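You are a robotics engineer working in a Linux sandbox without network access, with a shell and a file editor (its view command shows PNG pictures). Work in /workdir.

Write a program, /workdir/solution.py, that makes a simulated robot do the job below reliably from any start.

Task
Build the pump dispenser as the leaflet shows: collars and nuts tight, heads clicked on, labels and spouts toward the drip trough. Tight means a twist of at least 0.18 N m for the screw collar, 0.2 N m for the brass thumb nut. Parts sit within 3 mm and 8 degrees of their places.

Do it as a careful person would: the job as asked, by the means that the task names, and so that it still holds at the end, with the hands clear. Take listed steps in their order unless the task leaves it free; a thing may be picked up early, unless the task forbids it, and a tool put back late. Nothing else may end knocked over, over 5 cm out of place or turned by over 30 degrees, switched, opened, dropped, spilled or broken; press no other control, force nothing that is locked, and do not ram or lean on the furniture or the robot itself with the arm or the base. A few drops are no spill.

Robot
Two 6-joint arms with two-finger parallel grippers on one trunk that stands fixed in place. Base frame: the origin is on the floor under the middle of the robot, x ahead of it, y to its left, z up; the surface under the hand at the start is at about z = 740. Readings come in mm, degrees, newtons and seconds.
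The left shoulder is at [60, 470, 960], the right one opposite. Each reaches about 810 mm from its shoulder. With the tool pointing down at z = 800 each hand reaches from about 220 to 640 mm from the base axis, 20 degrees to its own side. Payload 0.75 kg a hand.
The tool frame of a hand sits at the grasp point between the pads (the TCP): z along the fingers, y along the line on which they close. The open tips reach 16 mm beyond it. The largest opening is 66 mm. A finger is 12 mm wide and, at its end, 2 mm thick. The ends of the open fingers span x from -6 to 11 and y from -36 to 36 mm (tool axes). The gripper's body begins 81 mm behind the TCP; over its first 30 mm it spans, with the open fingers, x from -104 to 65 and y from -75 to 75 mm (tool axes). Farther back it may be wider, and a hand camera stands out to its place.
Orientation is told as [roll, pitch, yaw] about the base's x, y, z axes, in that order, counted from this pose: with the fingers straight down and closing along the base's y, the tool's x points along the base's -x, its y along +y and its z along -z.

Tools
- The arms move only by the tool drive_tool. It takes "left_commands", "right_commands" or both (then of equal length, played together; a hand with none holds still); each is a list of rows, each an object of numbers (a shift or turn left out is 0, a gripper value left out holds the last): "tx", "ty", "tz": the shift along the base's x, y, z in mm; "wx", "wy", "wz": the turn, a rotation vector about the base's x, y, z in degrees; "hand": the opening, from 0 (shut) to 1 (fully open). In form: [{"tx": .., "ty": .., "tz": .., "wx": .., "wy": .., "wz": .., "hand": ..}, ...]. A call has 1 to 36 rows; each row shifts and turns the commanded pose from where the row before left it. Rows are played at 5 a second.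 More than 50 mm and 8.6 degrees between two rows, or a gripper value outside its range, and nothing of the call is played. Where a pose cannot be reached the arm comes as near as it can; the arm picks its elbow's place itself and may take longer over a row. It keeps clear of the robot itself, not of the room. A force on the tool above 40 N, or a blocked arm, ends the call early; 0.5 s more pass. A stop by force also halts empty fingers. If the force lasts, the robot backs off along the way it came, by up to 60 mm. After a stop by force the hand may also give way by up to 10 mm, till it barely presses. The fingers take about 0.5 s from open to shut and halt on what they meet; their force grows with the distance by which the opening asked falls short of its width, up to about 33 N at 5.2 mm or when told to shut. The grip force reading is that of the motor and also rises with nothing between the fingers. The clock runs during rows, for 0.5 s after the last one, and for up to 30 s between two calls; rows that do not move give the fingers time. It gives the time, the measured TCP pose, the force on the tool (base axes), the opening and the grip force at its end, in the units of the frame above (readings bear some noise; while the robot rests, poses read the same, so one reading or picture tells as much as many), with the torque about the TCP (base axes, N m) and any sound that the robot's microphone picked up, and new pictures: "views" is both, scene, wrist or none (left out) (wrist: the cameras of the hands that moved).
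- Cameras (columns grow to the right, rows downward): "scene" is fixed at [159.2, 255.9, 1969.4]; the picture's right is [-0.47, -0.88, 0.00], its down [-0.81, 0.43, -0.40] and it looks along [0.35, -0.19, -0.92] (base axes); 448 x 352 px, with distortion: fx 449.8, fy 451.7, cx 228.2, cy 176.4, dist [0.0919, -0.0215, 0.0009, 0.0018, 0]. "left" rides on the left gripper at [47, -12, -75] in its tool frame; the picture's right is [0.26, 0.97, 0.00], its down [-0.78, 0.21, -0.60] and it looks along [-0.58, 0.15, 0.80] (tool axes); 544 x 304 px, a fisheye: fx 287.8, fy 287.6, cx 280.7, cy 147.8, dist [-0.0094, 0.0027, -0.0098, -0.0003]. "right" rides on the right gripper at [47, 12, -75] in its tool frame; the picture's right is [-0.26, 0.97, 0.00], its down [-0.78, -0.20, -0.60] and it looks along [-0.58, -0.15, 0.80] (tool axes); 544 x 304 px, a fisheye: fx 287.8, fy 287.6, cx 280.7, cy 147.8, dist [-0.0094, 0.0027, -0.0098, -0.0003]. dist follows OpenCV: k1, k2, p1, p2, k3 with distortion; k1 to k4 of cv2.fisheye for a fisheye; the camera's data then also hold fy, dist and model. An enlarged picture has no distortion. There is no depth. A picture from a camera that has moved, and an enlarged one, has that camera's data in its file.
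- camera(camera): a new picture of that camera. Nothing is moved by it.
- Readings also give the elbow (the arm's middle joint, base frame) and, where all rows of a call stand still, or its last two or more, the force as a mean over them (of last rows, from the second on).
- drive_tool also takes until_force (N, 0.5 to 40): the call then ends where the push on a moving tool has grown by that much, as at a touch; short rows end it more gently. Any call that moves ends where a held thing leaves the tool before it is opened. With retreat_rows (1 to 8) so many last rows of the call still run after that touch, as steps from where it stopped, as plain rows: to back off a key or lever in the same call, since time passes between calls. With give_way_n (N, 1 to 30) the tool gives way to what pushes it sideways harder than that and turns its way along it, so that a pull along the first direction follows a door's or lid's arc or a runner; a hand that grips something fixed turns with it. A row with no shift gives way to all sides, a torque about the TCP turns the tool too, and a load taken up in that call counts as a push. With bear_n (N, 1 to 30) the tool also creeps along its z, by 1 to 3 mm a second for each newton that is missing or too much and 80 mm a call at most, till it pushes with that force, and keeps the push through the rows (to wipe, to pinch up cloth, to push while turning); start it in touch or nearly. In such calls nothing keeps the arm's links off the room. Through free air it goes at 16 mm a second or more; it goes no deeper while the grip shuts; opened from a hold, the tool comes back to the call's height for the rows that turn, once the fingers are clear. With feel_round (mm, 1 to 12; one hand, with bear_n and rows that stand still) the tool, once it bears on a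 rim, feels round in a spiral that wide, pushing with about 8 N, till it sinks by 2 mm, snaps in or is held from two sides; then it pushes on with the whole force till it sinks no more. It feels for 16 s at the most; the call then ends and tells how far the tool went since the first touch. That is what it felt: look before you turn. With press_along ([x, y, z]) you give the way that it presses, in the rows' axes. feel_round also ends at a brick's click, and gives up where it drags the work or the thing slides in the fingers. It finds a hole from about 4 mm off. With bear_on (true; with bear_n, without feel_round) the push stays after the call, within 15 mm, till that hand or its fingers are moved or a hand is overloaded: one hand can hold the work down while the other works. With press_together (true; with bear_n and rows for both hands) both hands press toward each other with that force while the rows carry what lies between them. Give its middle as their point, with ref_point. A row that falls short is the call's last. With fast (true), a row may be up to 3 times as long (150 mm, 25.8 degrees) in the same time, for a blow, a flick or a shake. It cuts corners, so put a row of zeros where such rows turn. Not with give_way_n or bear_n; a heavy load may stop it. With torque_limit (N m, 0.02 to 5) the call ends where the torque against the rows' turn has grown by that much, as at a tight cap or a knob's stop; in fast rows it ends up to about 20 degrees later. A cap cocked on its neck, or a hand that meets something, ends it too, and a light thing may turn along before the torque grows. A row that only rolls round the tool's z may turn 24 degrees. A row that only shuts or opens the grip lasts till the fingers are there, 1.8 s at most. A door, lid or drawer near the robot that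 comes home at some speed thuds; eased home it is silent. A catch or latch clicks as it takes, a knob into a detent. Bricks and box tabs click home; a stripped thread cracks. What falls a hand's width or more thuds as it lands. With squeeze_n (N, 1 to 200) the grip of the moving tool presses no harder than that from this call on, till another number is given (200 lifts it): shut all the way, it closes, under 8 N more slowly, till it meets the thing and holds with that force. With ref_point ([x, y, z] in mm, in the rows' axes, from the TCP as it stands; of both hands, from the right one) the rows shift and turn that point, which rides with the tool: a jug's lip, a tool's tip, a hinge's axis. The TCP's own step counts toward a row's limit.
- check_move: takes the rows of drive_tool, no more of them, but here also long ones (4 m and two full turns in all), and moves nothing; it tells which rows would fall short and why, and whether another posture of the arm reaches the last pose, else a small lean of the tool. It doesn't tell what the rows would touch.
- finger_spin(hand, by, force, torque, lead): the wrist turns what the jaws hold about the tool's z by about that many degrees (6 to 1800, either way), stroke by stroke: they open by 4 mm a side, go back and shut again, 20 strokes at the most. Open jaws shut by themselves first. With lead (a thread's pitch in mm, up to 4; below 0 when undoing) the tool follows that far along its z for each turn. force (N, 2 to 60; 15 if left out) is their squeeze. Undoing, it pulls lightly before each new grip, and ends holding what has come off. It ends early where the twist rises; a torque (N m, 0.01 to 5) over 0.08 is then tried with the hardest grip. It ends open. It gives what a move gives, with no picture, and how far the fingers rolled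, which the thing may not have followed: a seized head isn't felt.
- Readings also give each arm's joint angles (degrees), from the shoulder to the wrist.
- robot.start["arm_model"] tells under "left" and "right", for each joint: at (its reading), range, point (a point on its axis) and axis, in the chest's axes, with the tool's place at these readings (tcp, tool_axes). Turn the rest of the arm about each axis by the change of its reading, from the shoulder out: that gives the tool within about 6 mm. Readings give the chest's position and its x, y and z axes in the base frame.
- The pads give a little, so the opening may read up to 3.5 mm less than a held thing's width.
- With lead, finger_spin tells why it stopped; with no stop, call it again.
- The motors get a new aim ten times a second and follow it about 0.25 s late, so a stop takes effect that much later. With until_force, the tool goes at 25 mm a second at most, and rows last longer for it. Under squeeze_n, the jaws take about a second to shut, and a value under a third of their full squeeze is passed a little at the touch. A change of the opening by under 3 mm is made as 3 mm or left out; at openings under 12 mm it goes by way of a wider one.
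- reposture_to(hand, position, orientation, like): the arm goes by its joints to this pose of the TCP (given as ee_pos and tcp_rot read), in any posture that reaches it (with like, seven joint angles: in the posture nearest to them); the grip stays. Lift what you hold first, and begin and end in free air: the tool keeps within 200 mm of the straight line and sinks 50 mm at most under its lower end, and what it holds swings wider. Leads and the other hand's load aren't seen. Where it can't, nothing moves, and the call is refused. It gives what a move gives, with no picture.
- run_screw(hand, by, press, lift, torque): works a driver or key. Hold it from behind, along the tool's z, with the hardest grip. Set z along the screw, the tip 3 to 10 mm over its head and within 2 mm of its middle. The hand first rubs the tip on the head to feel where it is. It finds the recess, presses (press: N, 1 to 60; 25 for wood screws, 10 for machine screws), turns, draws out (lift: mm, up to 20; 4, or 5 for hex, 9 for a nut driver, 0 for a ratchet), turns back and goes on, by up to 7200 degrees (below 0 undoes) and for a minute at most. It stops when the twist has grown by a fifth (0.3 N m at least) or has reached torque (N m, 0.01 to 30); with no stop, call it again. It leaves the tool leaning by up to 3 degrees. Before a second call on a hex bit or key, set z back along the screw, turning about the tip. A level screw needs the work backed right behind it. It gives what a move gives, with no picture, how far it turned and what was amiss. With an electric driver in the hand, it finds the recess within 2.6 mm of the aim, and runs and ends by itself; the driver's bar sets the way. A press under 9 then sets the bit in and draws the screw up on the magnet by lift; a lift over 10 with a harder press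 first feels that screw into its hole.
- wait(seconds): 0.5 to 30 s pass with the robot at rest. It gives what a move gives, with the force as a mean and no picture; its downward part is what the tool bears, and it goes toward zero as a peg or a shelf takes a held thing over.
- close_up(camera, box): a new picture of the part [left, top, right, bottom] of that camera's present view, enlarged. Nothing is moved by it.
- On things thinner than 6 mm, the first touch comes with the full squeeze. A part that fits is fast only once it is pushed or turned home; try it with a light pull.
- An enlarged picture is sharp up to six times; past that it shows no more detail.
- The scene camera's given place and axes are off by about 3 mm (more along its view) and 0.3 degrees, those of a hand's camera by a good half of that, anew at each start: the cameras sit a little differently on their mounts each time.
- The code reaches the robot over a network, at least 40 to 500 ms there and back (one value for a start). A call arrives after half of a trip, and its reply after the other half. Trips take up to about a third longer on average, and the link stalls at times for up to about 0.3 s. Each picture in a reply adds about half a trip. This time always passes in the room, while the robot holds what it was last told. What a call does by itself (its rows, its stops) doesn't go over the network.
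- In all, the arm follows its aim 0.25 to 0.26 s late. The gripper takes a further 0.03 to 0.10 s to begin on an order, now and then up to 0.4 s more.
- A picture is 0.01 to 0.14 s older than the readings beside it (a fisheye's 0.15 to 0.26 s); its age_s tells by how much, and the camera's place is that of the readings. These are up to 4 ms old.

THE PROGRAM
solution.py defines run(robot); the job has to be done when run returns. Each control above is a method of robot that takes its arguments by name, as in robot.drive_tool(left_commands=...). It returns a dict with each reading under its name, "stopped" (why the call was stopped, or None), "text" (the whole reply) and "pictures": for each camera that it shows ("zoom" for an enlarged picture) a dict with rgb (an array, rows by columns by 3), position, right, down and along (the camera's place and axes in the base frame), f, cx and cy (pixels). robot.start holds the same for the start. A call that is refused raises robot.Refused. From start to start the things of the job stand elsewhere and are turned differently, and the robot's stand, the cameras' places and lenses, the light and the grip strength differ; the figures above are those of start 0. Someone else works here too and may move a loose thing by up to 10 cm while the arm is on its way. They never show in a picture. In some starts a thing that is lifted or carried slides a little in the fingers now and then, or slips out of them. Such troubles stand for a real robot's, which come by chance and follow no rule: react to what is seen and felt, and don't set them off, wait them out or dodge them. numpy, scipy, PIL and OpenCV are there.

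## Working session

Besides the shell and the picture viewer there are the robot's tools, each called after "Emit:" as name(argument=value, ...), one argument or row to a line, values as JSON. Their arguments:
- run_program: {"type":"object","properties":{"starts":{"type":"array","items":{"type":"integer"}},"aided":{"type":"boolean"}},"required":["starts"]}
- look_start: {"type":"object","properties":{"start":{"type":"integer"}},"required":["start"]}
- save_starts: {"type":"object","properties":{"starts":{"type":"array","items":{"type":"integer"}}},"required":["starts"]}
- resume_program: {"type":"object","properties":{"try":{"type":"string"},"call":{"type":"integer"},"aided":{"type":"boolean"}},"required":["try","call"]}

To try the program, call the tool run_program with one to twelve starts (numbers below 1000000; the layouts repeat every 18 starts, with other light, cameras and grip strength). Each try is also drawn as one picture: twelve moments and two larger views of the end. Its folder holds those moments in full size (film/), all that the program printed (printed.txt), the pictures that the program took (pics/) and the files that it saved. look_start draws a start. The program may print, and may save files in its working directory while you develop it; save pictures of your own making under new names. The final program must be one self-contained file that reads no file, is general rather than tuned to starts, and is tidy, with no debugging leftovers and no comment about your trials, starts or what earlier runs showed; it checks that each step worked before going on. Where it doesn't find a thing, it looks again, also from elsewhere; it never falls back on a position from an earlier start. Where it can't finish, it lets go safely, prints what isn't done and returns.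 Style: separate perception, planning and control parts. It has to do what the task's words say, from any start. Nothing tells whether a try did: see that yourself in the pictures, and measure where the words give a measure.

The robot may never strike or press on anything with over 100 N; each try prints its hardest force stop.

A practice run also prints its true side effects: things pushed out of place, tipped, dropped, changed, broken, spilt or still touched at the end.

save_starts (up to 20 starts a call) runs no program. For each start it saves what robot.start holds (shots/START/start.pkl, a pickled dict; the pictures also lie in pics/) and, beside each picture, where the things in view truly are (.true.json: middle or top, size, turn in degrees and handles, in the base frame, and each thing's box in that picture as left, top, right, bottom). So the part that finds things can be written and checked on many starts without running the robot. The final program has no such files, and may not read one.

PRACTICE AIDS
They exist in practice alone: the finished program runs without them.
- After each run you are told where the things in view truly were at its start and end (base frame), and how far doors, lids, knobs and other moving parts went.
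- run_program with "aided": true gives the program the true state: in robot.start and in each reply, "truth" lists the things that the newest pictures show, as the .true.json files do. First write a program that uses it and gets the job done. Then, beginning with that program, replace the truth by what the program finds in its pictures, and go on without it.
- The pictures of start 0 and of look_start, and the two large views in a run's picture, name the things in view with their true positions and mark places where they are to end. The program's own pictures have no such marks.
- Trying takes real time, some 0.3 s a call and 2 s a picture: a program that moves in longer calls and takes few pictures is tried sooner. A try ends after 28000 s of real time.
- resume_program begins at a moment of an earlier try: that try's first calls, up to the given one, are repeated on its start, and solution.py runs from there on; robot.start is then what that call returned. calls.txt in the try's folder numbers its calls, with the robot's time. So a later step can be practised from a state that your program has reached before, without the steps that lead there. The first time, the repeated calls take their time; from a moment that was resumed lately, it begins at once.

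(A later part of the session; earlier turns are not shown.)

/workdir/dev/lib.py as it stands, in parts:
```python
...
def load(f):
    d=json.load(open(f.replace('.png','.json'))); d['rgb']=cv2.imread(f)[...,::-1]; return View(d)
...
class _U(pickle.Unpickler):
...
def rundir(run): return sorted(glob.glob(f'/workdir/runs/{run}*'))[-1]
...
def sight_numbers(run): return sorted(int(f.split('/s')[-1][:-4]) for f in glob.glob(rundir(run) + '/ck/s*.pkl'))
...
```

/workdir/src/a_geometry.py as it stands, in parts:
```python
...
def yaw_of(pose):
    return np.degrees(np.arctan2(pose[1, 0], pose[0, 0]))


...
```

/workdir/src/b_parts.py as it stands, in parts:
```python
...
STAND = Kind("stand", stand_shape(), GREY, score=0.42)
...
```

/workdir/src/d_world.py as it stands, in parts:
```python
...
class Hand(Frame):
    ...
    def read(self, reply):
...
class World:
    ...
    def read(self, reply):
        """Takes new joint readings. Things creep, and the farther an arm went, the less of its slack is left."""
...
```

Emit:
run_program(
  starts=[50,52,53,72,38,82,58,59,79,55,98,66],
)

```text
start 50: the program ran to its end; ended at 1480 s after 886 calls; force stops 0; side effects: none; picture: runs/037_start50/film.png
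truly, at the start (base frame, mm): dispenser stand middle [604.0, 134.0, 812.0], turned -117.0 degrees; drip trough middle [457.0, 246.0, 749.0], turned -93.0 degrees; shampoo flask middle [337.0, 256.0, 793.0], turned -85.0 degrees; dip tube middle [565.0, 463.0, 821.0], turned -68.0 degrees; conditioner flask middle [402.0, 339.0, 793.0], turned -96.0 degrees; dip tube middle [588.0, 407.0, 821.0], turned -68.0 degrees; body wash flask middle [418.0, 408.0, 793.0], turned -75.0 degrees; dip tube middle [611.0, 352.0, 821.0], turned -68.0 degrees; locking bar middle [619.0, -192.0, 762.0], turned -77.0 degrees; screw collar middle [316.0, 55.0, 748.0], turned -73.0 degrees; pump head middle [522.0, -58.0, 751.0], turned -94.0 degrees; screw collar middle [406.0, -94.0, 748.0], turned -63.0 degrees; pump head middle [414.0, -25.0, 751.0], turned -83.0 degrees; screw collar middle [349.0, -156.0, 748.0], turned -102.0 degrees; pump head middle [523.0, -142.0, 751.0], turned -64.0 degrees; brass thumb nut middle [391.0, -212.0, 747.0], turned -82.0 degrees
truly, at the end (base frame, mm): dispenser stand middle [454.0, 204.0, 812.0], turned -121.0 degrees; drip trough middle [425.0, 221.0, 759.0], turned -121.0 degrees; shampoo flask middle [506.0, 249.0, 803.0], turned -122.0 degrees; dip tube middle [505.0, 249.0, 829.0], turned 127.0 degrees; conditioner flask middle [472.0, 193.0, 803.0], turned -122.0 degrees; dip tube middle [472.0, 193.0, 829.0], turned -88.0 degrees; body wash flask middle [438.0, 136.0, 803.0], turned -122.0 degrees; dip tube middle [438.0, 137.0, 829.0], turned -166.0 degrees; locking bar middle [472.0, 192.0, 866.0], turned -121.0 degrees; screw collar middle [506.0, 249.0, 853.0], turned -16.0 degrees; pump head middle [457.0, 203.0, 898.0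], turned -120.0 degrees; screw collar middle [438.0, 136.0, 853.0], turned 81.0 degrees; pump head middle [490.0, 258.0, 898.0], turned -121.0 degrees; screw collar middle [472.0, 193.0, 853.0], turned 24.0 degrees; pump head middle [422.0, 146.0, 898.0], turned -120.0 degrees; brass thumb nut middle [530.0, 289.0, 878.0], turned -167.0 degrees
Trying again, as the stand is not where it was.
The dispenser is built.

start 52: the program ran to its end; ended at 1509 s after 854 calls; force stops 0; side effects: none; picture: runs/037_start52/film.png
truly, at the start (base frame, mm): dispenser stand middle [534.0, 94.0, 812.0], turned -93.0 degrees; drip trough middle [395.0, 141.0, 749.0], turned -87.0 degrees; shampoo flask middle [334.0, 169.0, 793.0], turned -79.0 degrees; dip tube middle [644.0, 432.0, 821.0], turned -97.0 degrees; conditioner flask middle [524.0, 310.0, 793.0], turned -106.0 degrees; dip tube middle [637.0, 372.0, 821.0], turned -97.0 degrees; body wash flask middle [459.0, 456.0, 793.0], turned -49.0 degrees; dip tube middle [630.0, 313.0, 821.0], turned -97.0 degrees; locking bar middle [629.0, -240.0, 762.0], turned -96.0 degrees; screw collar middle [343.0, -78.0, 748.0], turned -56.0 degrees; pump head middle [412.0, -7.0, 751.0], turned -66.0 degrees; screw collar middle [434.0, -119.0, 748.0], turned -66.0 degrees; pump head middle [510.0, -107.0, 751.0], turned -68.0 degrees; screw collar middle [544.0, -280.0, 748.0], turned -125.0 degrees; pump head middle [435.0, -229.0, 751.0], turned -87.0 degrees; brass thumb nut middle [340.0, -262.0, 747.0], turned -110.0 degrees
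truly, at the end (base frame, mm): dispenser stand middle [452.0, 235.0, 812.0], turned -84.0 degrees; drip trough middle [418.0, 232.0, 759.0], turned -84.0 degrees; shampoo flask middle [465.0, 303.0, 803.0], turned -84.0 degrees; dip tube middle [466.0, 302.0, 829.0], turned -54.0 degrees; conditioner flask middle [473.0, 237.0, 803.0], turned -85.0 degrees; body wash flask middle [480.0, 172.0, 803.0], turned -85.0 degrees; dip tube middle [480.0, 172.0, 829.0], turned 20.0 degrees; locking bar middle [472.0, 238.0, 866.0], turned -84.0 degrees; screw collar middle [480.0, 172.0, 853.0], turned -125.0 degrees; pump head middle [455.0, 235.0, 897.0], turned -83.0 degrees; screw collar middle [465.0, 303.0, 853.0], turned -31.0 degrees; pump head middle [462.0, 170.0, 897.0], turned -84.0 degrees; screw collar middle [473.0, 237.0, 853.0], turned -147.0 degrees; pump head middle [447.0, 300.0, 897.0], turned -84.0 degrees; brass thumb nut middle [460.0, 349.0, 878.0], turned 32.0 degrees; brass thumb nut middle [485.0, 127.0, 878.0], turned 143.0 degrees
Trying again, as the screw collar is not where it was.
The dispenser is built.

start 53: the program ran to its end; ended at 1560 s after 924 calls; force stops 0; side effects: none; picture: runs/037_start53/film.png
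truly, at the start (base frame, mm): dispenser stand middle [538.0, 56.0, 812.0], turned -96.0 degrees; drip trough middle [410.0, 48.0, 749.0], turned -84.0 degrees; shampoo flask middle [381.0, 220.0, 793.0], turned -126.0 degrees; dip tube middle [512.0, 450.0, 821.0], turned -56.0 degrees; conditioner flask middle [432.0, 307.0, 793.0], turned -70.0 degrees; dip tube middle [545.0, 400.0, 821.0], turned -56.0 degrees; body wash flask middle [424.0, 420.0, 793.0], turned -62.0 degrees; dip tube middle [578.0, 350.0, 821.0], turned -56.0 degrees; locking bar middle [637.0, -233.0, 762.0], turned -68.0 degrees; screw collar middle [368.0, -119.0, 748.0], turned -103.0 degrees; pump head middle [503.0, -135.0, 751.0], turned -84.0 degrees; screw collar middle [430.0, -148.0, 748.0], turned -51.0 degrees; pump head middle [529.0, -185.0, 751.0], turned -85.0 degrees; screw collar middle [449.0, -225.0, 748.0], turned -99.0 degrees; pump head middle [527.0, -283.0, 751.0], turned -89.0 degrees; brass thumb nut middle [458.0, -325.0, 747.0], turned -83.0 degrees
truly, at the end (base frame, mm): dispenser stand middle [421.0, 203.0, 812.0], turned -96.0 degrees; drip trough middle [387.0, 207.0, 759.0], turned -96.0 degrees; shampoo flask middle [448.0, 267.0, 803.0], turned -96.0 degrees; dip tube middle [448.0, 267.0, 829.0], turned -93.0 degrees; conditioner flask middle [442.0, 202.0, 803.0], turned -97.0 degrees; body wash flask middle [435.0, 136.0, 803.0], turned -97.0 degrees; dip tube middle [436.0, 136.0, 829.0], turned -62.0 degrees; locking bar middle [442.0, 201.0, 866.0], turned -96.0 degrees; screw collar middle [435.0, 136.0, 853.0], turned -12.0 degrees; pump head middle [418.0, 138.0, 898.0], turned -96.0 degrees; screw collar middle [442.0, 202.0, 853.0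], turned -36.0 degrees; pump head middle [424.0, 204.0, 897.0], turned -96.0 degrees; screw collar middle [448.0, 267.0, 853.0], turned -105.0 degrees; pump head middle [430.0, 269.0, 897.0], turned -96.0 degrees; brass thumb nut middle [452.0, 313.0, 878.0], turned 162.0 degrees; brass thumb nut middle [431.0, 90.0, 878.0], turned -129.0 degrees
Trying again, as the drip trough is not where it was.
Trying again, as the thumb nut slipped out of the fingers.
Trying again, as the thumb nut is not where it was.
The dispenser is built.

start 72: the program ran to its end; ended at 1295 s after 645 calls; force stops 0; side effects: none; picture: runs/037_start72/film.png
truly, at the start (base frame, mm): dispenser stand middle [573.0, 53.0, 812.0], turned -85.0 degrees; drip trough middle [405.0, 40.0, 749.0], turned -104.0 degrees; shampoo flask middle [511.0, 243.0, 793.0], turned -111.0 degrees; dip tube middle [670.0, 391.0, 821.0], turned -85.0 degrees; conditioner flask middle [437.0, 247.0, 793.0], turned -67.0 degrees; dip tube middle [674.0, 331.0, 821.0], turned -85.0 degrees; body wash flask middle [589.0, 296.0, 793.0], turned -93.0 degrees; dip tube middle [679.0, 271.0, 821.0], turned -85.0 degrees; locking bar middle [641.0, -311.0, 762.0], turned -94.0 degrees; screw collar middle [396.0, -146.0, 748.0], turned -64.0 degrees; pump head middle [541.0, -118.0, 751.0], turned -113.0 degrees; screw collar middle [433.0, -206.0, 748.0], turned -99.0 degrees; pump head middle [510.0, -194.0, 751.0], turned -115.0 degrees; screw collar middle [327.0, -158.0, 748.0], turned -59.0 degrees; pump head middle [423.0, -276.0, 751.0], turned -108.0 degrees; brass thumb nut middle [358.0, -360.0, 747.0], turned -124.0 degrees
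truly, at the end (base frame, mm): dispenser stand middle [411.0, 198.0, 812.0], turned -84.0 degrees; drip trough middle [378.0, 194.0, 759.0], turned -84.0 degrees; shampoo flask middle [425.0, 266.0, 803.0], turned -84.0 degrees; dip tube middle [425.0, 267.0, 829.0], turned 38.0 degrees; conditioner flask middle [432.0, 201.0, 803.0], turned -85.0 degrees; dip tube middle [432.0, 201.0, 829.0], turned -122.0 degrees; body wash flask middle [538.0, 140.0, 762.0], turned -82.0 degrees; dip tube middle [545.0, 115.0, 762.0], turned 14.0 degrees; locking bar middle [641.0, -311.0, 762.0], turned -94.0 degrees; screw collar middle [550.0, 91.0, 762.0], turned 14.0 degrees; pump head middle [541.0, -118.0, 751.0], turned -113.0 degrees; screw collar middle [432.0, 201.0, 853.0], turned -14.0 degrees; pump head middle [510.0, -194.0, 751.0], turned -115.0 degrees; screw collar middle [425.0, 266.0, 853.0], turned 1.0 degrees; pump head middle [423.0, -276.0, 751.0], turned -108.0 degrees; brass thumb nut middle [358.0, -360.0, 747.0], turned -124.0 degrees
Trying again, as the conditioner flask slipped out of the fingers.
Trying again, as the conditioner flask slipped out of the fingers.
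Trying again, as the screw collar does not sit right.
Trying again, as the screw collar is not where it was.
Trying again, as the screw collar is not where it was.
Trying again, as the screw collar is not where it was.
Trying again, as no screw collar can be taken to its place.
Trying again, as no screw collar can be taken to its place.
Trying again, as no screw collar can be taken to its place.
Trying again, as no screw collar can be taken to its place.
Trying again, as no screw collar can be taken to its place.
Trying again, as no screw collar can be taken to its place.
Trying again, as no screw collar can be taken to its place.
FAILED Setback('no screw collar can be taken to its place')
Not done: screw collar, locking bar, thumb nut, thumb nut, pump head, pump head, pump head.

start 38: the program ran to its end; ended at 1056 s after 581 calls; force stops 0; side effects: none; picture: runs/037_start38/film.png
truly, at the start (base frame, mm): dispenser stand middle [519.0, 119.0, 812.0], turned -85.0 degrees; drip trough middle [387.0, 90.0, 749.0], turned -62.0 degrees; shampoo flask middle [548.0, 372.0, 793.0], turned -76.0 degrees; dip tube middle [646.0, 431.0, 821.0], turned -89.0 degrees; conditioner flask middle [333.0, 358.0, 793.0], turned -67.0 degrees; dip tube middle [647.0, 371.0, 821.0], turned -89.0 degrees; body wash flask middle [386.0, 490.0, 793.0], turned -52.0 degrees; dip tube middle [648.0, 311.0, 821.0], turned -89.0 degrees; locking bar middle [637.0, -196.0, 762.0], turned -76.0 degrees; screw collar middle [400.0, -96.0, 748.0], turned -71.0 degrees; pump head middle [482.0, -94.0, 751.0], turned -93.0 degrees; screw collar middle [413.0, -165.0, 748.0], turned -80.0 degrees; pump head middle [481.0, -164.0, 751.0], turned -87.0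 degrees; screw collar middle [487.0, -212.0, 748.0], turned -85.0 degrees; pump head middle [551.0, -210.0, 751.0], turned -80.0 degrees; brass thumb nut middle [419.0, -253.0, 747.0], turned -47.0 degrees
truly, at the end (base frame, mm): dispenser stand middle [428.0, 222.0, 812.0], turned -75.0 degrees; drip trough middle [395.0, 213.0, 759.0], turned -75.0 degrees; shampoo flask middle [431.0, 291.0, 803.0], turned -77.0 degrees; dip tube middle [431.0, 291.0, 829.0], turned 91.0 degrees; conditioner flask middle [448.0, 228.0, 803.0], turned -77.0 degrees; dip tube middle [448.0, 228.0, 829.0], turned -48.0 degrees; body wash flask middle [465.0, 164.0, 803.0], turned -77.0 degrees; dip tube middle [465.0, 164.0, 829.0], turned -92.0 degrees; locking bar middle [657.0, -191.0, 754.0], turned -78.0 degrees; screw collar middle [465.0, 164.0, 853.0], turned 150.0 degrees; pump head middle [482.0, -94.0, 751.0], turned -93.0 degrees; screw collar middle [431.0, 291.0, 853.0], turned -180.0 degrees; pump head middle [481.0, -164.0, 751.0], turned -87.0 degrees; screw collar middle [448.0, 228.0, 853.0], turned -37.0 degrees; pump head middle [551.0, -210.0, 751.0], turned -80.0 degrees; brass thumb nut middle [419.0, -253.0, 747.0], turned -47.0 degrees
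Trying again, as the fingers missed the locking bar.
Trying again, as the locking bar is not where it was.
FAILED RuntimeError('the locking bar cannot be found')
Not done: locking bar, thumb nut, thumb nut, pump head, pump head, pump head.

start 82: the program ran to its end; ended at 1961 s after 1071 calls; force stops 0; side effects: none; picture: runs/037_start82/film.png
truly, at the start (base frame, mm): dispenser stand middle [596.0, 96.0, 812.0], turned -105.0 degrees; drip trough middle [413.0, 89.0, 749.0], turned -82.0 degrees; shampoo flask middle [333.0, 154.0, 793.0], turned -57.0 degrees; dip tube middle [569.0, 437.0, 821.0], turned -70.0 degrees; conditioner flask middle [349.0, 287.0, 793.0], turned -89.0 degrees; dip tube middle [589.0, 380.0, 821.0], turned -70.0 degrees; body wash flask middle [452.0, 372.0, 793.0], turned -101.0 degrees; dip tube middle [610.0, 324.0, 821.0], turned -70.0 degrees; locking bar middle [683.0, -215.0, 762.0], turned -79.0 degrees; screw collar middle [389.0, -49.0, 748.0], turned -110.0 degrees; pump head middle [463.0, -69.0, 751.0], turned -76.0 degrees; screw collar middle [426.0, -161.0, 748.0], turned -114.0 degrees; pump head middle [569.0, -98.0, 751.0], turned -105.0 degrees; screw collar middle [493.0, -273.0, 748.0], turned -84.0 degrees; pump head middle [579.0, -184.0, 751.0], turned -48.0 degrees; brass thumb nut middle [437.0, -314.0, 747.0], turned -57.0 degrees
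truly, at the end (base frame, mm): dispenser stand middle [454.0, 214.0, 812.0], turned -104.0 degrees; drip trough middle [421.0, 223.0, 759.0], turned 76.0 degrees; shampoo flask middle [490.0, 273.0, 803.0], turned -106.0 degrees; conditioner flask middle [474.0, 209.0, 803.0], turned -106.0 degrees; dip tube middle [475.0, 210.0, 829.0], turned -94.0 degrees; body wash flask middle [459.0, 145.0, 803.0], turned -106.0 degrees; dip tube middle [458.0, 146.0, 829.0], turned 117.0 degrees; locking bar middle [475.0, 210.0, 866.0], turned -104.0 degrees; screw collar middle [474.0, 209.0, 853.0], turned 71.0 degrees; pump head middle [311.0, 67.0, 751.0], turned -76.0 degrees; screw collar middle [459.0, 145.0, 853.0], turned -33.0 degrees; pump head middle [308.0, 141.0, 751.0], turned -90.0 degrees; screw collar middle [490.0, 273.0, 853.0], turned 31.0 degrees; pump head middle [473.0, 279.0, 897.0], turned -104.0 degrees; brass thumb nut middle [501.0, 318.0, 878.0], turned -134.0 degrees; brass thumb nut middle [448.0, 101.0, 878.0], turned -10.0 degrees
Trying again, as the thumb nut slipped out of the fingers.
Trying again, as the pump head does not sit right.
Trying again, as the pump head does not sit right.
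Trying again, as the pump head does not sit right.
Trying again, as the pump head does not sit right.
Trying again, as the pump head does not sit right.
Trying again, as the pump head does not sit right.
Trying again, as the pump head does not sit right.
Trying again, as the pump head does not sit right.
Trying again, as the pump head does not sit right.
Trying again, as the pump head does not sit right.
Trying again, as the pump head does not sit right.
FAILED Setback('the pump head does not sit right')
Not done: pump head, pump head, pump head.

start 58: the program ran to its end; ended at 734 s after 438 calls; force stops 1, the hardest at 52 N; side effects: ds bottle0 is still touched; picture: runs/037_start58/film.png
truly, at the start (base frame, mm): dispenser stand middle [580.0, 42.0, 812.0], turned -122.0 degrees; drip trough middle [393.0, 44.0, 749.0], turned -84.0 degrees; shampoo flask middle [374.0, 190.0, 793.0], turned -101.0 degrees; dip tube middle [596.0, 430.0, 821.0], turned -103.0 degrees; conditioner flask middle [564.0, 234.0, 793.0], turned -72.0 degrees; dip tube middle [582.0, 372.0, 821.0], turned -103.0 degrees; body wash flask middle [336.0, 383.0, 793.0], turned -79.0 degrees; dip tube middle [568.0, 313.0, 821.0], turned -103.0 degrees; locking bar middle [602.0, -252.0, 762.0], turned -82.0 degrees; screw collar middle [376.0, -132.0, 748.0], turned -83.0 degrees; pump head middle [519.0, -137.0, 751.0], turned -95.0 degrees; screw collar middle [445.0, -146.0, 748.0], turned -71.0 degrees; pump head middle [473.0, -209.0, 751.0], turned -104.0 degrees; screw collar middle [329.0, -241.0, 748.0], turned -73.0 degrees; pump head middle [513.0, -309.0, 751.0], turned -106.0 degrees; brass thumb nut middle [450.0, -362.0, 747.0], turned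 -94.0 degrees
truly, at the end (base frame, mm): dispenser stand middle [431.0, 161.0, 812.0], turned -129.0 degrees; drip trough middle [406.0, 183.0, 759.0], turned 51.0 degrees; shampoo flask middle [353.0, 471.0, 976.0], turned -165.0 degrees; dip tube middle [596.0, 430.0, 821.0], turned -103.0 degrees; conditioner flask middle [562.0, 547.0, 793.0], turned -72.0 degrees; dip tube middle [582.0, 372.0, 821.0], turned -103.0 degrees; body wash flask middle [336.0, 383.0, 793.0], turned -79.0 degrees; dip tube middle [568.0, 313.0, 821.0], turned -103.0 degrees; locking bar middle [602.0, -252.0, 762.0], turned -82.0 degrees; screw collar middle [376.0, -132.0, 748.0], turned -83.0 degrees; pump head middle [519.0, -137.0, 751.0], turned -95.0 degrees; screw collar middle [445.0, -146.0, 748.0], turned -71.0 degrees; pump head middle [473.0, -209.0, 751.0], turned -104.0 degrees; screw collar middle [329.0, -241.0, 748.0], turned -73.0 degrees; pump head middle [513.0, -309.0, 751.0], turned -106.0 degrees; brass thumb nut middle [450.0, -362.0, 747.0], turned -94.0 degrees
Trying again, as the drip trough is not where it was.
Trying again, as the stand is not where it was.
Trying again, as the stand is not where it was.
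Trying again, as the stand is not where it was.
Trying again, as the stand is not where it was.
Trying again, as the stand is not where it was.
Trying again, as the stand is not where it was.
Trying again, as the stand is not where it was.
Trying again, as the stand is not where it was.
Trying again, as the stand is not where it was.
Trying again, as the stand is not where it was.
Trying again, as the stand is not where it was.
Trying again, as the stand is not where it was.
FAILED Setback('the stand is not where it was')
Not done: shampoo flask, conditioner flask, body wash flask, dip tube, dip tube, dip tube, screw collar, screw collar, screw collar, locking bar, thumb nut, thumb nut, pump head, pump head, pump head.

start 59: the program ran to its end; ended at 1737 s after 972 calls; force stops 0; side effects: none; picture: runs/037_start59/film.png
truly, at the start (base frame, mm): dispenser stand middle [520.0, 39.0, 812.0], turned -94.0 degrees; drip trough middle [404.0, 86.0, 749.0], turned -93.0 degrees; shampoo flask middle [478.0, 259.0, 793.0], turned -94.0 degrees; dip tube middle [646.0, 275.0, 821.0], turned -90.0 degrees; conditioner flask middle [339.0, 258.0, 793.0], turned -97.0 degrees; dip tube middle [646.0, 215.0, 821.0], turned -90.0 degrees; body wash flask middle [348.0, 332.0, 793.0], turned -83.0 degrees; dip tube middle [647.0, 155.0, 821.0], turned -90.0 degrees; locking bar middle [608.0, -258.0, 762.0], turned -82.0 degrees; screw collar middle [345.0, -108.0, 748.0], turned -69.0 degrees; pump head middle [635.0, -62.0, 751.0], turned -99.0 degrees; screw collar middle [383.0, -191.0, 748.0], turned -83.0 degrees; pump head middle [523.0, -167.0, 751.0], turned -58.0 degrees; screw collar middle [437.0, -199.0, 748.0], turned -89.0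 degrees; pump head middle [513.0, -322.0, 751.0], turned -103.0 degrees; brass thumb nut middle [324.0, -294.0, 747.0], turned -79.0 degrees
truly, at the end (base frame, mm): dispenser stand middle [450.0, 248.0, 812.0], turned -78.0 degrees; drip trough middle [416.0, 242.0, 759.0], turned -78.0 degrees; shampoo flask middle [456.0, 316.0, 803.0], turned -78.0 degrees; dip tube middle [456.0, 317.0, 829.0], turned -23.0 degrees; conditioner flask middle [470.0, 251.0, 803.0], turned -78.0 degrees; dip tube middle [470.0, 251.0, 829.0], turned -151.0 degrees; body wash flask middle [484.0, 187.0, 803.0], turned -78.0 degrees; dip tube middle [483.0, 187.0, 829.0], turned 15.0 degrees; locking bar middle [469.0, 252.0, 866.0], turned -78.0 degrees; screw collar middle [470.0, 251.0, 853.0], turned -74.0 degrees; pump head middle [466.0, 183.0, 898.0], turned -77.0 degrees; screw collar middle [456.0, 316.0, 853.0], turned 53.0 degrees; pump head middle [452.0, 248.0, 897.0], turned -81.0 degrees; screw collar middle [484.0, 187.0, 853.0], turned -103.0 degrees; pump head middle [438.0, 313.0, 897.0], turned -79.0 degrees; brass thumb nut middle [493.0, 143.0, 878.0], turned 43.0 degrees
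The dispenser is built.

start 79: the program ran to its end; ended at 1896 s after 928 calls; force stops 0; side effects: none; picture: runs/037_start79/film.png
truly, at the start (base frame, mm): dispenser stand middle [605.0, -96.0, 812.0], turned -104.0 degrees; drip trough middle [431.0, -25.0, 749.0], turned -80.0 degrees; shampoo flask middle [428.0, 123.0, 793.0], turned -94.0 degrees; dip tube middle [647.0, 240.0, 821.0], turned -95.0 degrees; conditioner flask middle [523.0, 93.0, 793.0], turned -78.0 degrees; dip tube middle [642.0, 180.0, 821.0], turned -95.0 degrees; body wash flask middle [432.0, 302.0, 793.0], turned -74.0 degrees; dip tube middle [638.0, 121.0, 821.0], turned -95.0 degrees; locking bar middle [629.0, -406.0, 762.0], turned -89.0 degrees; screw collar middle [392.0, -246.0, 748.0], turned -60.0 degrees; pump head middle [491.0, -267.0, 751.0], turned -72.0 degrees; screw collar middle [345.0, -309.0, 748.0], turned -84.0 degrees; pump head middle [509.0, -331.0, 751.0], turned -64.0 degrees; screw collar middle [429.0, -336.0, 748.0], turned -80.0 degrees; pump head middle [484.0, -406.0, 751.0], turned -79.0 degrees; brass thumb nut middle [329.0, -380.0, 747.0], turned -84.0 degrees
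truly, at the end (base frame, mm): dispenser stand middle [392.0, 180.0, 812.0], turned -91.0 degrees; drip trough middle [358.0, 181.0, 759.0], turned -91.0 degrees; shampoo flask middle [415.0, 244.0, 803.0], turned -92.0 degrees; dip tube middle [414.0, 245.0, 829.0], turned 16.0 degrees; conditioner flask middle [413.0, 179.0, 803.0], turned -92.0 degrees; dip tube middle [413.0, 179.0, 829.0], turned -155.0 degrees; body wash flask middle [411.0, 113.0, 803.0], turned -93.0 degrees; dip tube middle [411.0, 113.0, 829.0], turned -18.0 degrees; locking bar middle [413.0, 179.0, 866.0], turned -92.0 degrees; screw collar middle [413.0, 179.0, 853.0], turned -18.0 degrees; pump head middle [393.0, 114.0, 898.0], turned -91.0 degrees; screw collar middle [411.0, 113.0, 853.0], turned 167.0 degrees; pump head middle [396.0, 245.0, 897.0], turned -92.0 degrees; screw collar middle [415.0, 244.0, 853.0], turned -99.0 degrees; pump head middle [395.0, 180.0, 897.0], turned -92.0 degrees; brass thumb nut middle [416.0, 291.0, 878.0], turned -174.0 degrees
The dispenser is built.

start 55: the program ran to its end; ended at 1509 s after 872 calls; force stops 1, the hardest at 40 N; side effects: none; picture: runs/037_start55/film.png
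truly, at the start (base frame, mm): dispenser stand middle [597.0, 42.0, 812.0], turned -108.0 degrees; drip trough middle [402.0, -23.0, 749.0], turned -66.0 degrees; shampoo flask middle [337.0, 184.0, 793.0], turned -103.0 degrees; dip tube middle [559.0, 375.0, 821.0], turned -54.0 degrees; conditioner flask middle [360.0, 314.0, 793.0], turned -118.0 degrees; dip tube middle [594.0, 326.0, 821.0], turned -54.0 degrees; body wash flask middle [452.0, 335.0, 793.0], turned -56.0 degrees; dip tube middle [629.0, 278.0, 821.0], turned -54.0 degrees; locking bar middle [604.0, -308.0, 762.0], turned -80.0 degrees; screw collar middle [306.0, -71.0, 748.0], turned -103.0 degrees; pump head middle [508.0, -144.0, 751.0], turned -104.0 degrees; screw collar middle [343.0, -187.0, 748.0], turned -125.0 degrees; pump head middle [512.0, -195.0, 751.0], turned -95.0 degrees; screw collar middle [440.0, -210.0, 748.0], turned -118.0 degrees; pump head middle [477.0, -285.0, 751.0], turned -87.0 degrees; brass thumb nut middle [449.0, -402.0, 747.0], turned -91.0 degrees
truly, at the end (base frame, mm): dispenser stand middle [466.0, 217.0, 812.0], turned -103.0 degrees; drip trough middle [434.0, 224.0, 759.0], turned -103.0 degrees; shampoo flask middle [502.0, 276.0, 803.0], turned -103.0 degrees; dip tube middle [503.0, 276.0, 829.0], turned -75.0 degrees; conditioner flask middle [487.0, 211.0, 803.0], turned -103.0 degrees; dip tube middle [487.0, 211.0, 829.0], turned 107.0 degrees; body wash flask middle [471.0, 147.0, 803.0], turned -103.0 degrees; dip tube middle [472.0, 147.0, 829.0], turned -30.0 degrees; locking bar middle [486.0, 212.0, 866.0], turned -103.0 degrees; screw collar middle [471.0, 147.0, 853.0], turned -73.0 degrees; pump head middle [485.0, 281.0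, 898.0], turned -104.0 degrees; screw collar middle [487.0, 211.0, 853.0], turned -157.0 degrees; pump head middle [454.0, 152.0, 898.0], turned -104.0 degrees; screw collar middle [502.0, 276.0, 853.0], turned 132.0 degrees; pump head middle [469.0, 215.0, 897.0], turned -104.0 degrees; brass thumb nut middle [512.0, 321.0, 878.0], turned 146.0 degrees
Trying again, as the left arm stopped: stopped in row 1 (left hand): the force on the tool passed its limit at 40 N (the readings are from after the stop); the commanded pose is now the measured one.
Trying again, as the left arm stopped: stopped in row 6 (left hand): the held thing left the tool; the commanded pose is now the measured one.
The dispenser is built.

start 98: the program ran to its end; ended at 1520 s after 897 calls; force stops 0; side effects: none; picture: runs/037_start98/film.png
truly, at the start (base frame, mm): dispenser stand middle [602.0, 42.0, 812.0], turned -90.0 degrees; drip trough middle [418.0, -40.0, 749.0], turned -82.0 degrees; shampoo flask middle [448.0, 170.0, 793.0], turned -61.0 degrees; dip tube middle [646.0, 364.0, 821.0], turned -100.0 degrees; conditioner flask middle [442.0, 251.0, 793.0], turned -109.0 degrees; dip tube middle [635.0, 305.0, 821.0], turned -100.0 degrees; body wash flask middle [446.0, 384.0, 793.0], turned -57.0 degrees; dip tube middle [624.0, 246.0, 821.0], turned -100.0 degrees; locking bar middle [648.0, -243.0, 762.0], turned -72.0 degrees; screw collar middle [474.0, -190.0, 748.0], turned -77.0 degrees; pump head middle [542.0, -131.0, 751.0], turned -119.0 degrees; screw collar middle [360.0, -205.0, 748.0], turned -123.0 degrees; pump head middle [501.0, -259.0, 751.0], turned -116.0 degrees; screw collar middle [496.0, -372.0, 748.0], turned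 -67.0 degrees; pump head middle [523.0, -320.0, 751.0], turned -92.0 degrees; brass thumb nut middle [340.0, -318.0, 747.0], turned -119.0 degrees
truly, at the end (base frame, mm): dispenser stand middle [327.0, 125.0, 812.0], turned -92.0 degrees; drip trough middle [293.0, 90.0, 762.0], turned -92.0 degrees; shampoo flask middle [350.0, 190.0, 803.0], turned -93.0 degrees; dip tube middle [350.0, 191.0, 829.0], turned -49.0 degrees; conditioner flask middle [348.0, 125.0, 803.0], turned -94.0 degrees; dip tube middle [348.0, 125.0, 829.0], turned 2.0 degrees; body wash flask middle [346.0, 58.0, 803.0], turned -92.0 degrees; dip tube middle [345.0, 59.0, 829.0], turned -4.0 degrees; locking bar middle [348.0, 125.0, 866.0], turned -92.0 degrees; screw collar middle [350.0, 190.0, 853.0], turned -98.0 degrees; pump head middle [330.0, 125.0, 897.0], turned -92.0 degrees; screw collar middle [348.0, 125.0, 853.0], turned 113.0 degrees; pump head middle [332.0, 191.0, 897.0], turned -92.0 degrees; screw collar middle [346.0, 58.0, 853.0], turned -152.0 degrees; pump head middle [327.0, 59.0, 897.0], turned -92.0 degrees; brass thumb nut middle [352.0, 237.0, 878.0], turned -41.0 degrees
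The dispenser is built.

start 66: the program ran to its end; ended at 1705 s after 923 calls; force stops 0; side effects: none; picture: runs/037_start66/film.png
truly, at the start (base frame, mm): dispenser stand middle [588.0, 26.0, 812.0], turned -67.0 degrees; drip trough middle [432.0, 11.0, 749.0], turned -101.0 degrees; shampoo flask middle [383.0, 222.0, 793.0], turned -64.0 degrees; dip tube middle [660.0, 373.0, 821.0], turned -120.0 degrees; conditioner flask middle [515.0, 229.0, 793.0], turned -116.0 degrees; dip tube middle [630.0, 321.0, 821.0], turned -120.0 degrees; body wash flask middle [490.0, 296.0, 793.0], turned -94.0 degrees; dip tube middle [600.0, 269.0, 821.0], turned -120.0 degrees; locking bar middle [695.0, -278.0, 762.0], turned -103.0 degrees; screw collar middle [387.0, -130.0, 748.0], turned -86.0 degrees; pump head middle [531.0, -148.0, 751.0], turned -109.0 degrees; screw collar middle [300.0, -76.0, 748.0], turned -113.0 degrees; pump head middle [451.0, -192.0, 751.0], turned -62.0 degrees; screw collar middle [355.0, -189.0, 748.0], turned -124.0 degrees; pump head middle [555.0, -308.0, 751.0], turned -85.0 degrees; brass thumb nut middle [396.0, -359.0, 747.0], turned -127.0 degrees
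truly, at the end (base frame, mm): dispenser stand middle [401.0, 215.0, 812.0], turned -59.0 degrees; drip trough middle [372.0, 197.0, 759.0], turned -59.0 degrees; shampoo flask middle [384.0, 282.0, 803.0], turned -60.0 degrees; dip tube middle [453.0, 169.0, 829.0], turned 150.0 degrees; conditioner flask middle [419.0, 225.0, 803.0], turned -59.0 degrees; body wash flask middle [453.0, 169.0, 803.0], turned -60.0 degrees; dip tube middle [384.0, 282.0, 829.0], turned 90.0 degrees; locking bar middle [418.0, 225.0, 866.0], turned -59.0 degrees; screw collar middle [419.0, 225.0, 853.0], turned -105.0 degrees; pump head middle [368.0, 273.0, 898.0], turned -59.0 degrees; screw collar middle [453.0, 169.0, 853.0], turned -93.0 degrees; pump head middle [437.0, 159.0, 898.0], turned -58.0 degrees; screw collar middle [384.0, 282.0, 853.0], turned -90.0 degrees; pump head middle [403.0, 216.0, 898.0], turned -58.0 degrees; brass thumb nut middle [477.0, 130.0, 878.0], turned 24.0 degrees; brass thumb nut middle [361.0, 321.0, 878.0], turned -127.0 degrees
Trying again, as the left arm stopped: stopped in row 7 (left hand): the held thing left the tool; the commanded pose is now the measured one.
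Trying again, as the pump head is not where it was.
The dispenser is built.
```

```bash
cd /workdir; dev/ev 037_start98 0 9999 140 | grep -v "label\|FINISH\|INSERT\|SETDOWN\|PICK" | head -40; cat > /tmp/t.py <<'EOF'
exec(open('/workdir/dev/lib.py').read())
last=None
for n in sight_numbers('037_start98')[::2]:
    s,w=_U(open(f"{rundir('037_start98')}/ck/s{n}.pkl",'rb')).load(); st=[t for t in s.world.things if t.kind is STAND][0]
    if last is None or np.linalg.norm(st.position-last)>4: print(n,st.position,round(yaw_of(st.pose))); last=st.position
EOF
python /tmp/t.py
```

```text
  82   131 DRAG left [603.3  40.1 740. ] -1 [-275.8   89.6    0. ] tilt 40 y -1
  91   156   stand [328.7 124.9 739.9] -2 -17
 115   200 DONE troug [-1.5 -2.2 -1.8 -4.5  3.2  0.2]
 142   240 DONE shamp [ 0.3 -0.4  0.2  0.2  0.  -0.3]
 167   278 DONE condi [-0.2 -0.6  0.6  0.1  0.5 -0.5]
 196   318 DONE body [-0.3 -0.   0.4 -0.1  0.4 -0.4]
 225   361 DONE tube [ 0.2 -0.1  1.6 -1.2  0.   0. ]
 248   402 DONE tube [-0.1 -0.5 -0.  -0.3 -0.8  0. ]
 277   446 DONE tube [ 1.  -0.2 -0.4  0.1 -0.2 -0. ]
 407   674 DONE colla [ 0.5 -0.1 -0.4  0.3  0.8  0. ]
 462   767 DONE colla [-0.4 -0.3 -1.6  1.4 -0.2 -0. ]
 511   852 DONE colla [ 0.2 -0.2 -1.2  0.7  0.5  0. ]
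 556   926 DONE bar [-0.1 -0.   1.3  0.2  0.1 -0.1]
 670  1129 DONE nut [-0.1 -0.5  0.4 -0.4  1.6 -0. ]
 760  1300 DONE nut [ 0.1  0.  -0.4 -1.   0.5  0. ]
 841  1438   > drive_tool  heard: snap
 845  1442 DONE head [ 0.6 -0.2 -0.   0.3 -0.9 -0.1]
 867  1475   > drive_tool  heard: snap
 871  1479 DONE head [ 0.5 -0.4  0.   0.2 -0.6 -0.1]
 889  1506   > drive_tool  heard: snap
 893  1510 DONE head [-0.2 -0.7  0.1  0.8 -0.3 -0. ]
13 [0. 0. 0.] 0
18 [596.68  41.18 739.99] 0
36 [602.44  40.91 739.95] -1
91 [333.86 128.34 739.94] -1
96 [328.7  124.82 739.94] -2
```

View /workdir/runs/037_start98/film.png

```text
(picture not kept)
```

```bash
cd /workdir && dev/lg 037_start98 60 116 190 | grep -v "move . [0-9]* err" | cut -c1-170; rm -f view/a.png; dev/ov 037_start98 3 520 94 98 102 104 109 112 115 70 82
```

```text
  61    95   look 0.1s  troug 0.96 d0.6/0.2 | 
  62    97   move r 15 touch err [ 4.1  0.3  4.1  0.6 -0.1 -0.3] [-3.2, -7.3, 5.2] tw 0.02
  63    98   opening 36 35.8 0.0
  65   100   look 0.4s  troug 0.96 d1.2/0.4 | 
  65   100 SETDOWN [319.3 -19.8] 
  65   100 PICK left troug [319. -20. 740.] cost 0.3 tilt 0
  70   113   look 0.3s  troug 0.96 d2.4/0.4 | col71 hea78
  72   115   look 0.1s  troug 0.96 d1.0/0.1 | 
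  74   116   look 0.1s  troug 0.95 d1.1/0.1 | 
  75   118   opening 0 200 31.7 33.1
  78   126   look 0.1s  troug 0.95 d2.4/0.4 | 
  79   128   move l 12 touch err [-0.1 -0.2  4.8 -0.1 -0.1  0.2] [-1.5, -0.1, 11.2] tw 0.04
  80   130   opening 36 35.8 0.0
  82   131   look 0.2s  troug 0.96 d0.2/0.3 | 
  82   131 SETDOWN [455.2 569.6] 
  82   131 DRAG left [603.3  40.1 740. ] -1 [-275.8   89.6    0. ] tilt 40 y -1
  85   139   look 0.7s  stand 0.74 d0.5/0.3 | bar85 lea94
  88   152   move l 304 touch err [ 6.1 -1.5  4.1 -1.8  1.   2.5] [17.8, -8.6, 1.7] tw 0.11
  89   154   move l 20 touch err [-1.8 -1.  -2.   0.3  0.4 -0.4] [-4.0, 4.3, 2.5] tw 0.07
  91   156   look 1.0s  stand 0.75 d6.1/1.6 | rac77 hea86 hea58
  91   156   stand [328.7 124.9 739.9] -2 -17
  91   156 STEP 2 ck
  91   156   miss [160.9 443.5 -10.    0.1  -0.   85.6] 
  91   156 PICK left troug [456. 570. 740.] cost 5.2 tilt 0
  94   163   look 0.4s  troug 0.78 d0.8/0.3 | 
  96   166   look 0.1s  troug 0.74 d0.5/0.2 | 
  98   167   look 0.1s  troug 0.74 d0.4/0.1 | 
  99   169   opening 0 200 31.7 32.9
 100   171 INSERT troug ck
 102   176   look 0.6s  troug 0.59 d2.2/0.6 stand 0.77 d1.5/0.2 | 
 103   178   move l 37 touch err [-0.1 -0.7  1.5  0.2 -0.1 -0.3] [0.5, -2.2, 2.4] tw -0.05
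 103   178   miss [ 0.  -0.6 10.5  0.2 -0.1 -0.3] 
 104   178   look 0.1s  troug 0.66 d0.6/0.4 stand 0.79 d0.8/0.2 | 
 104   178   miss [-0.4 -0.6  9.2 -0.1  0.3 -0.3] 
 105   180   move l 7 touch err [ 1.  -1.   3.9 -0.2 -0.1 -0.3] [0.8, 0.7, 9.1] tw -0.11
 105   180   miss [ 1.1 -1.   2.  -0.1 -0.1 -0.3] 
 105   180 FINISH troug ck [ 0.2 -0.1  2.1]
 105   180   miss [ 0.2 -0.1  2.1 -0.1  0.1 -0.3] 
 106   186   move l 3 touch err [0.3 2.7 1.9 0.6 0.1 0.1] [-7.8, 10.4, 11.0] tw -0.02
 107   187   move l 0 touch err [-0.4  0.2  0.2  0.1  0.1  0. ] [-1.6, 2.8, -0.5] tw 0.02
 108   188   opening 36 35.8 0.1
 110   190   look 0.9s  troug 0.85 d2.7/3.8 stand 0.76 d0.3/0.1 | 
 110   190   miss [-1.6 -2.1  2.  -2.2  3.3 -0.1] 
 113   196   look 0.8s  troug 0.75 d4.9/2.6 stand 0.76 d1.5/0.2 | con68
 115   200   look 0.7s  troug 0.71 d1.3/0.4 stand 0.76 d0.9/0.1 | rac76 hea85 hea65
 115   200   miss [-1.5 -2.2 -1.8 -4.5  3.2  0.2] 
 115   200 DONE troug [-1.5 -2.2 -1.8 -4.5  3.2  0.2]
 115   200 STEP 3 ck
 115   200   miss [206.9 271.7  -9.8  -0.   -0.1 -60.2] 
```

```bash
cd /workdir && rm -f view/a.png; dev/ov 037_start98 3 520 82 94 96 98 102 104 110 113 115; ls view/a.png
```

```text
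view/a.png
```

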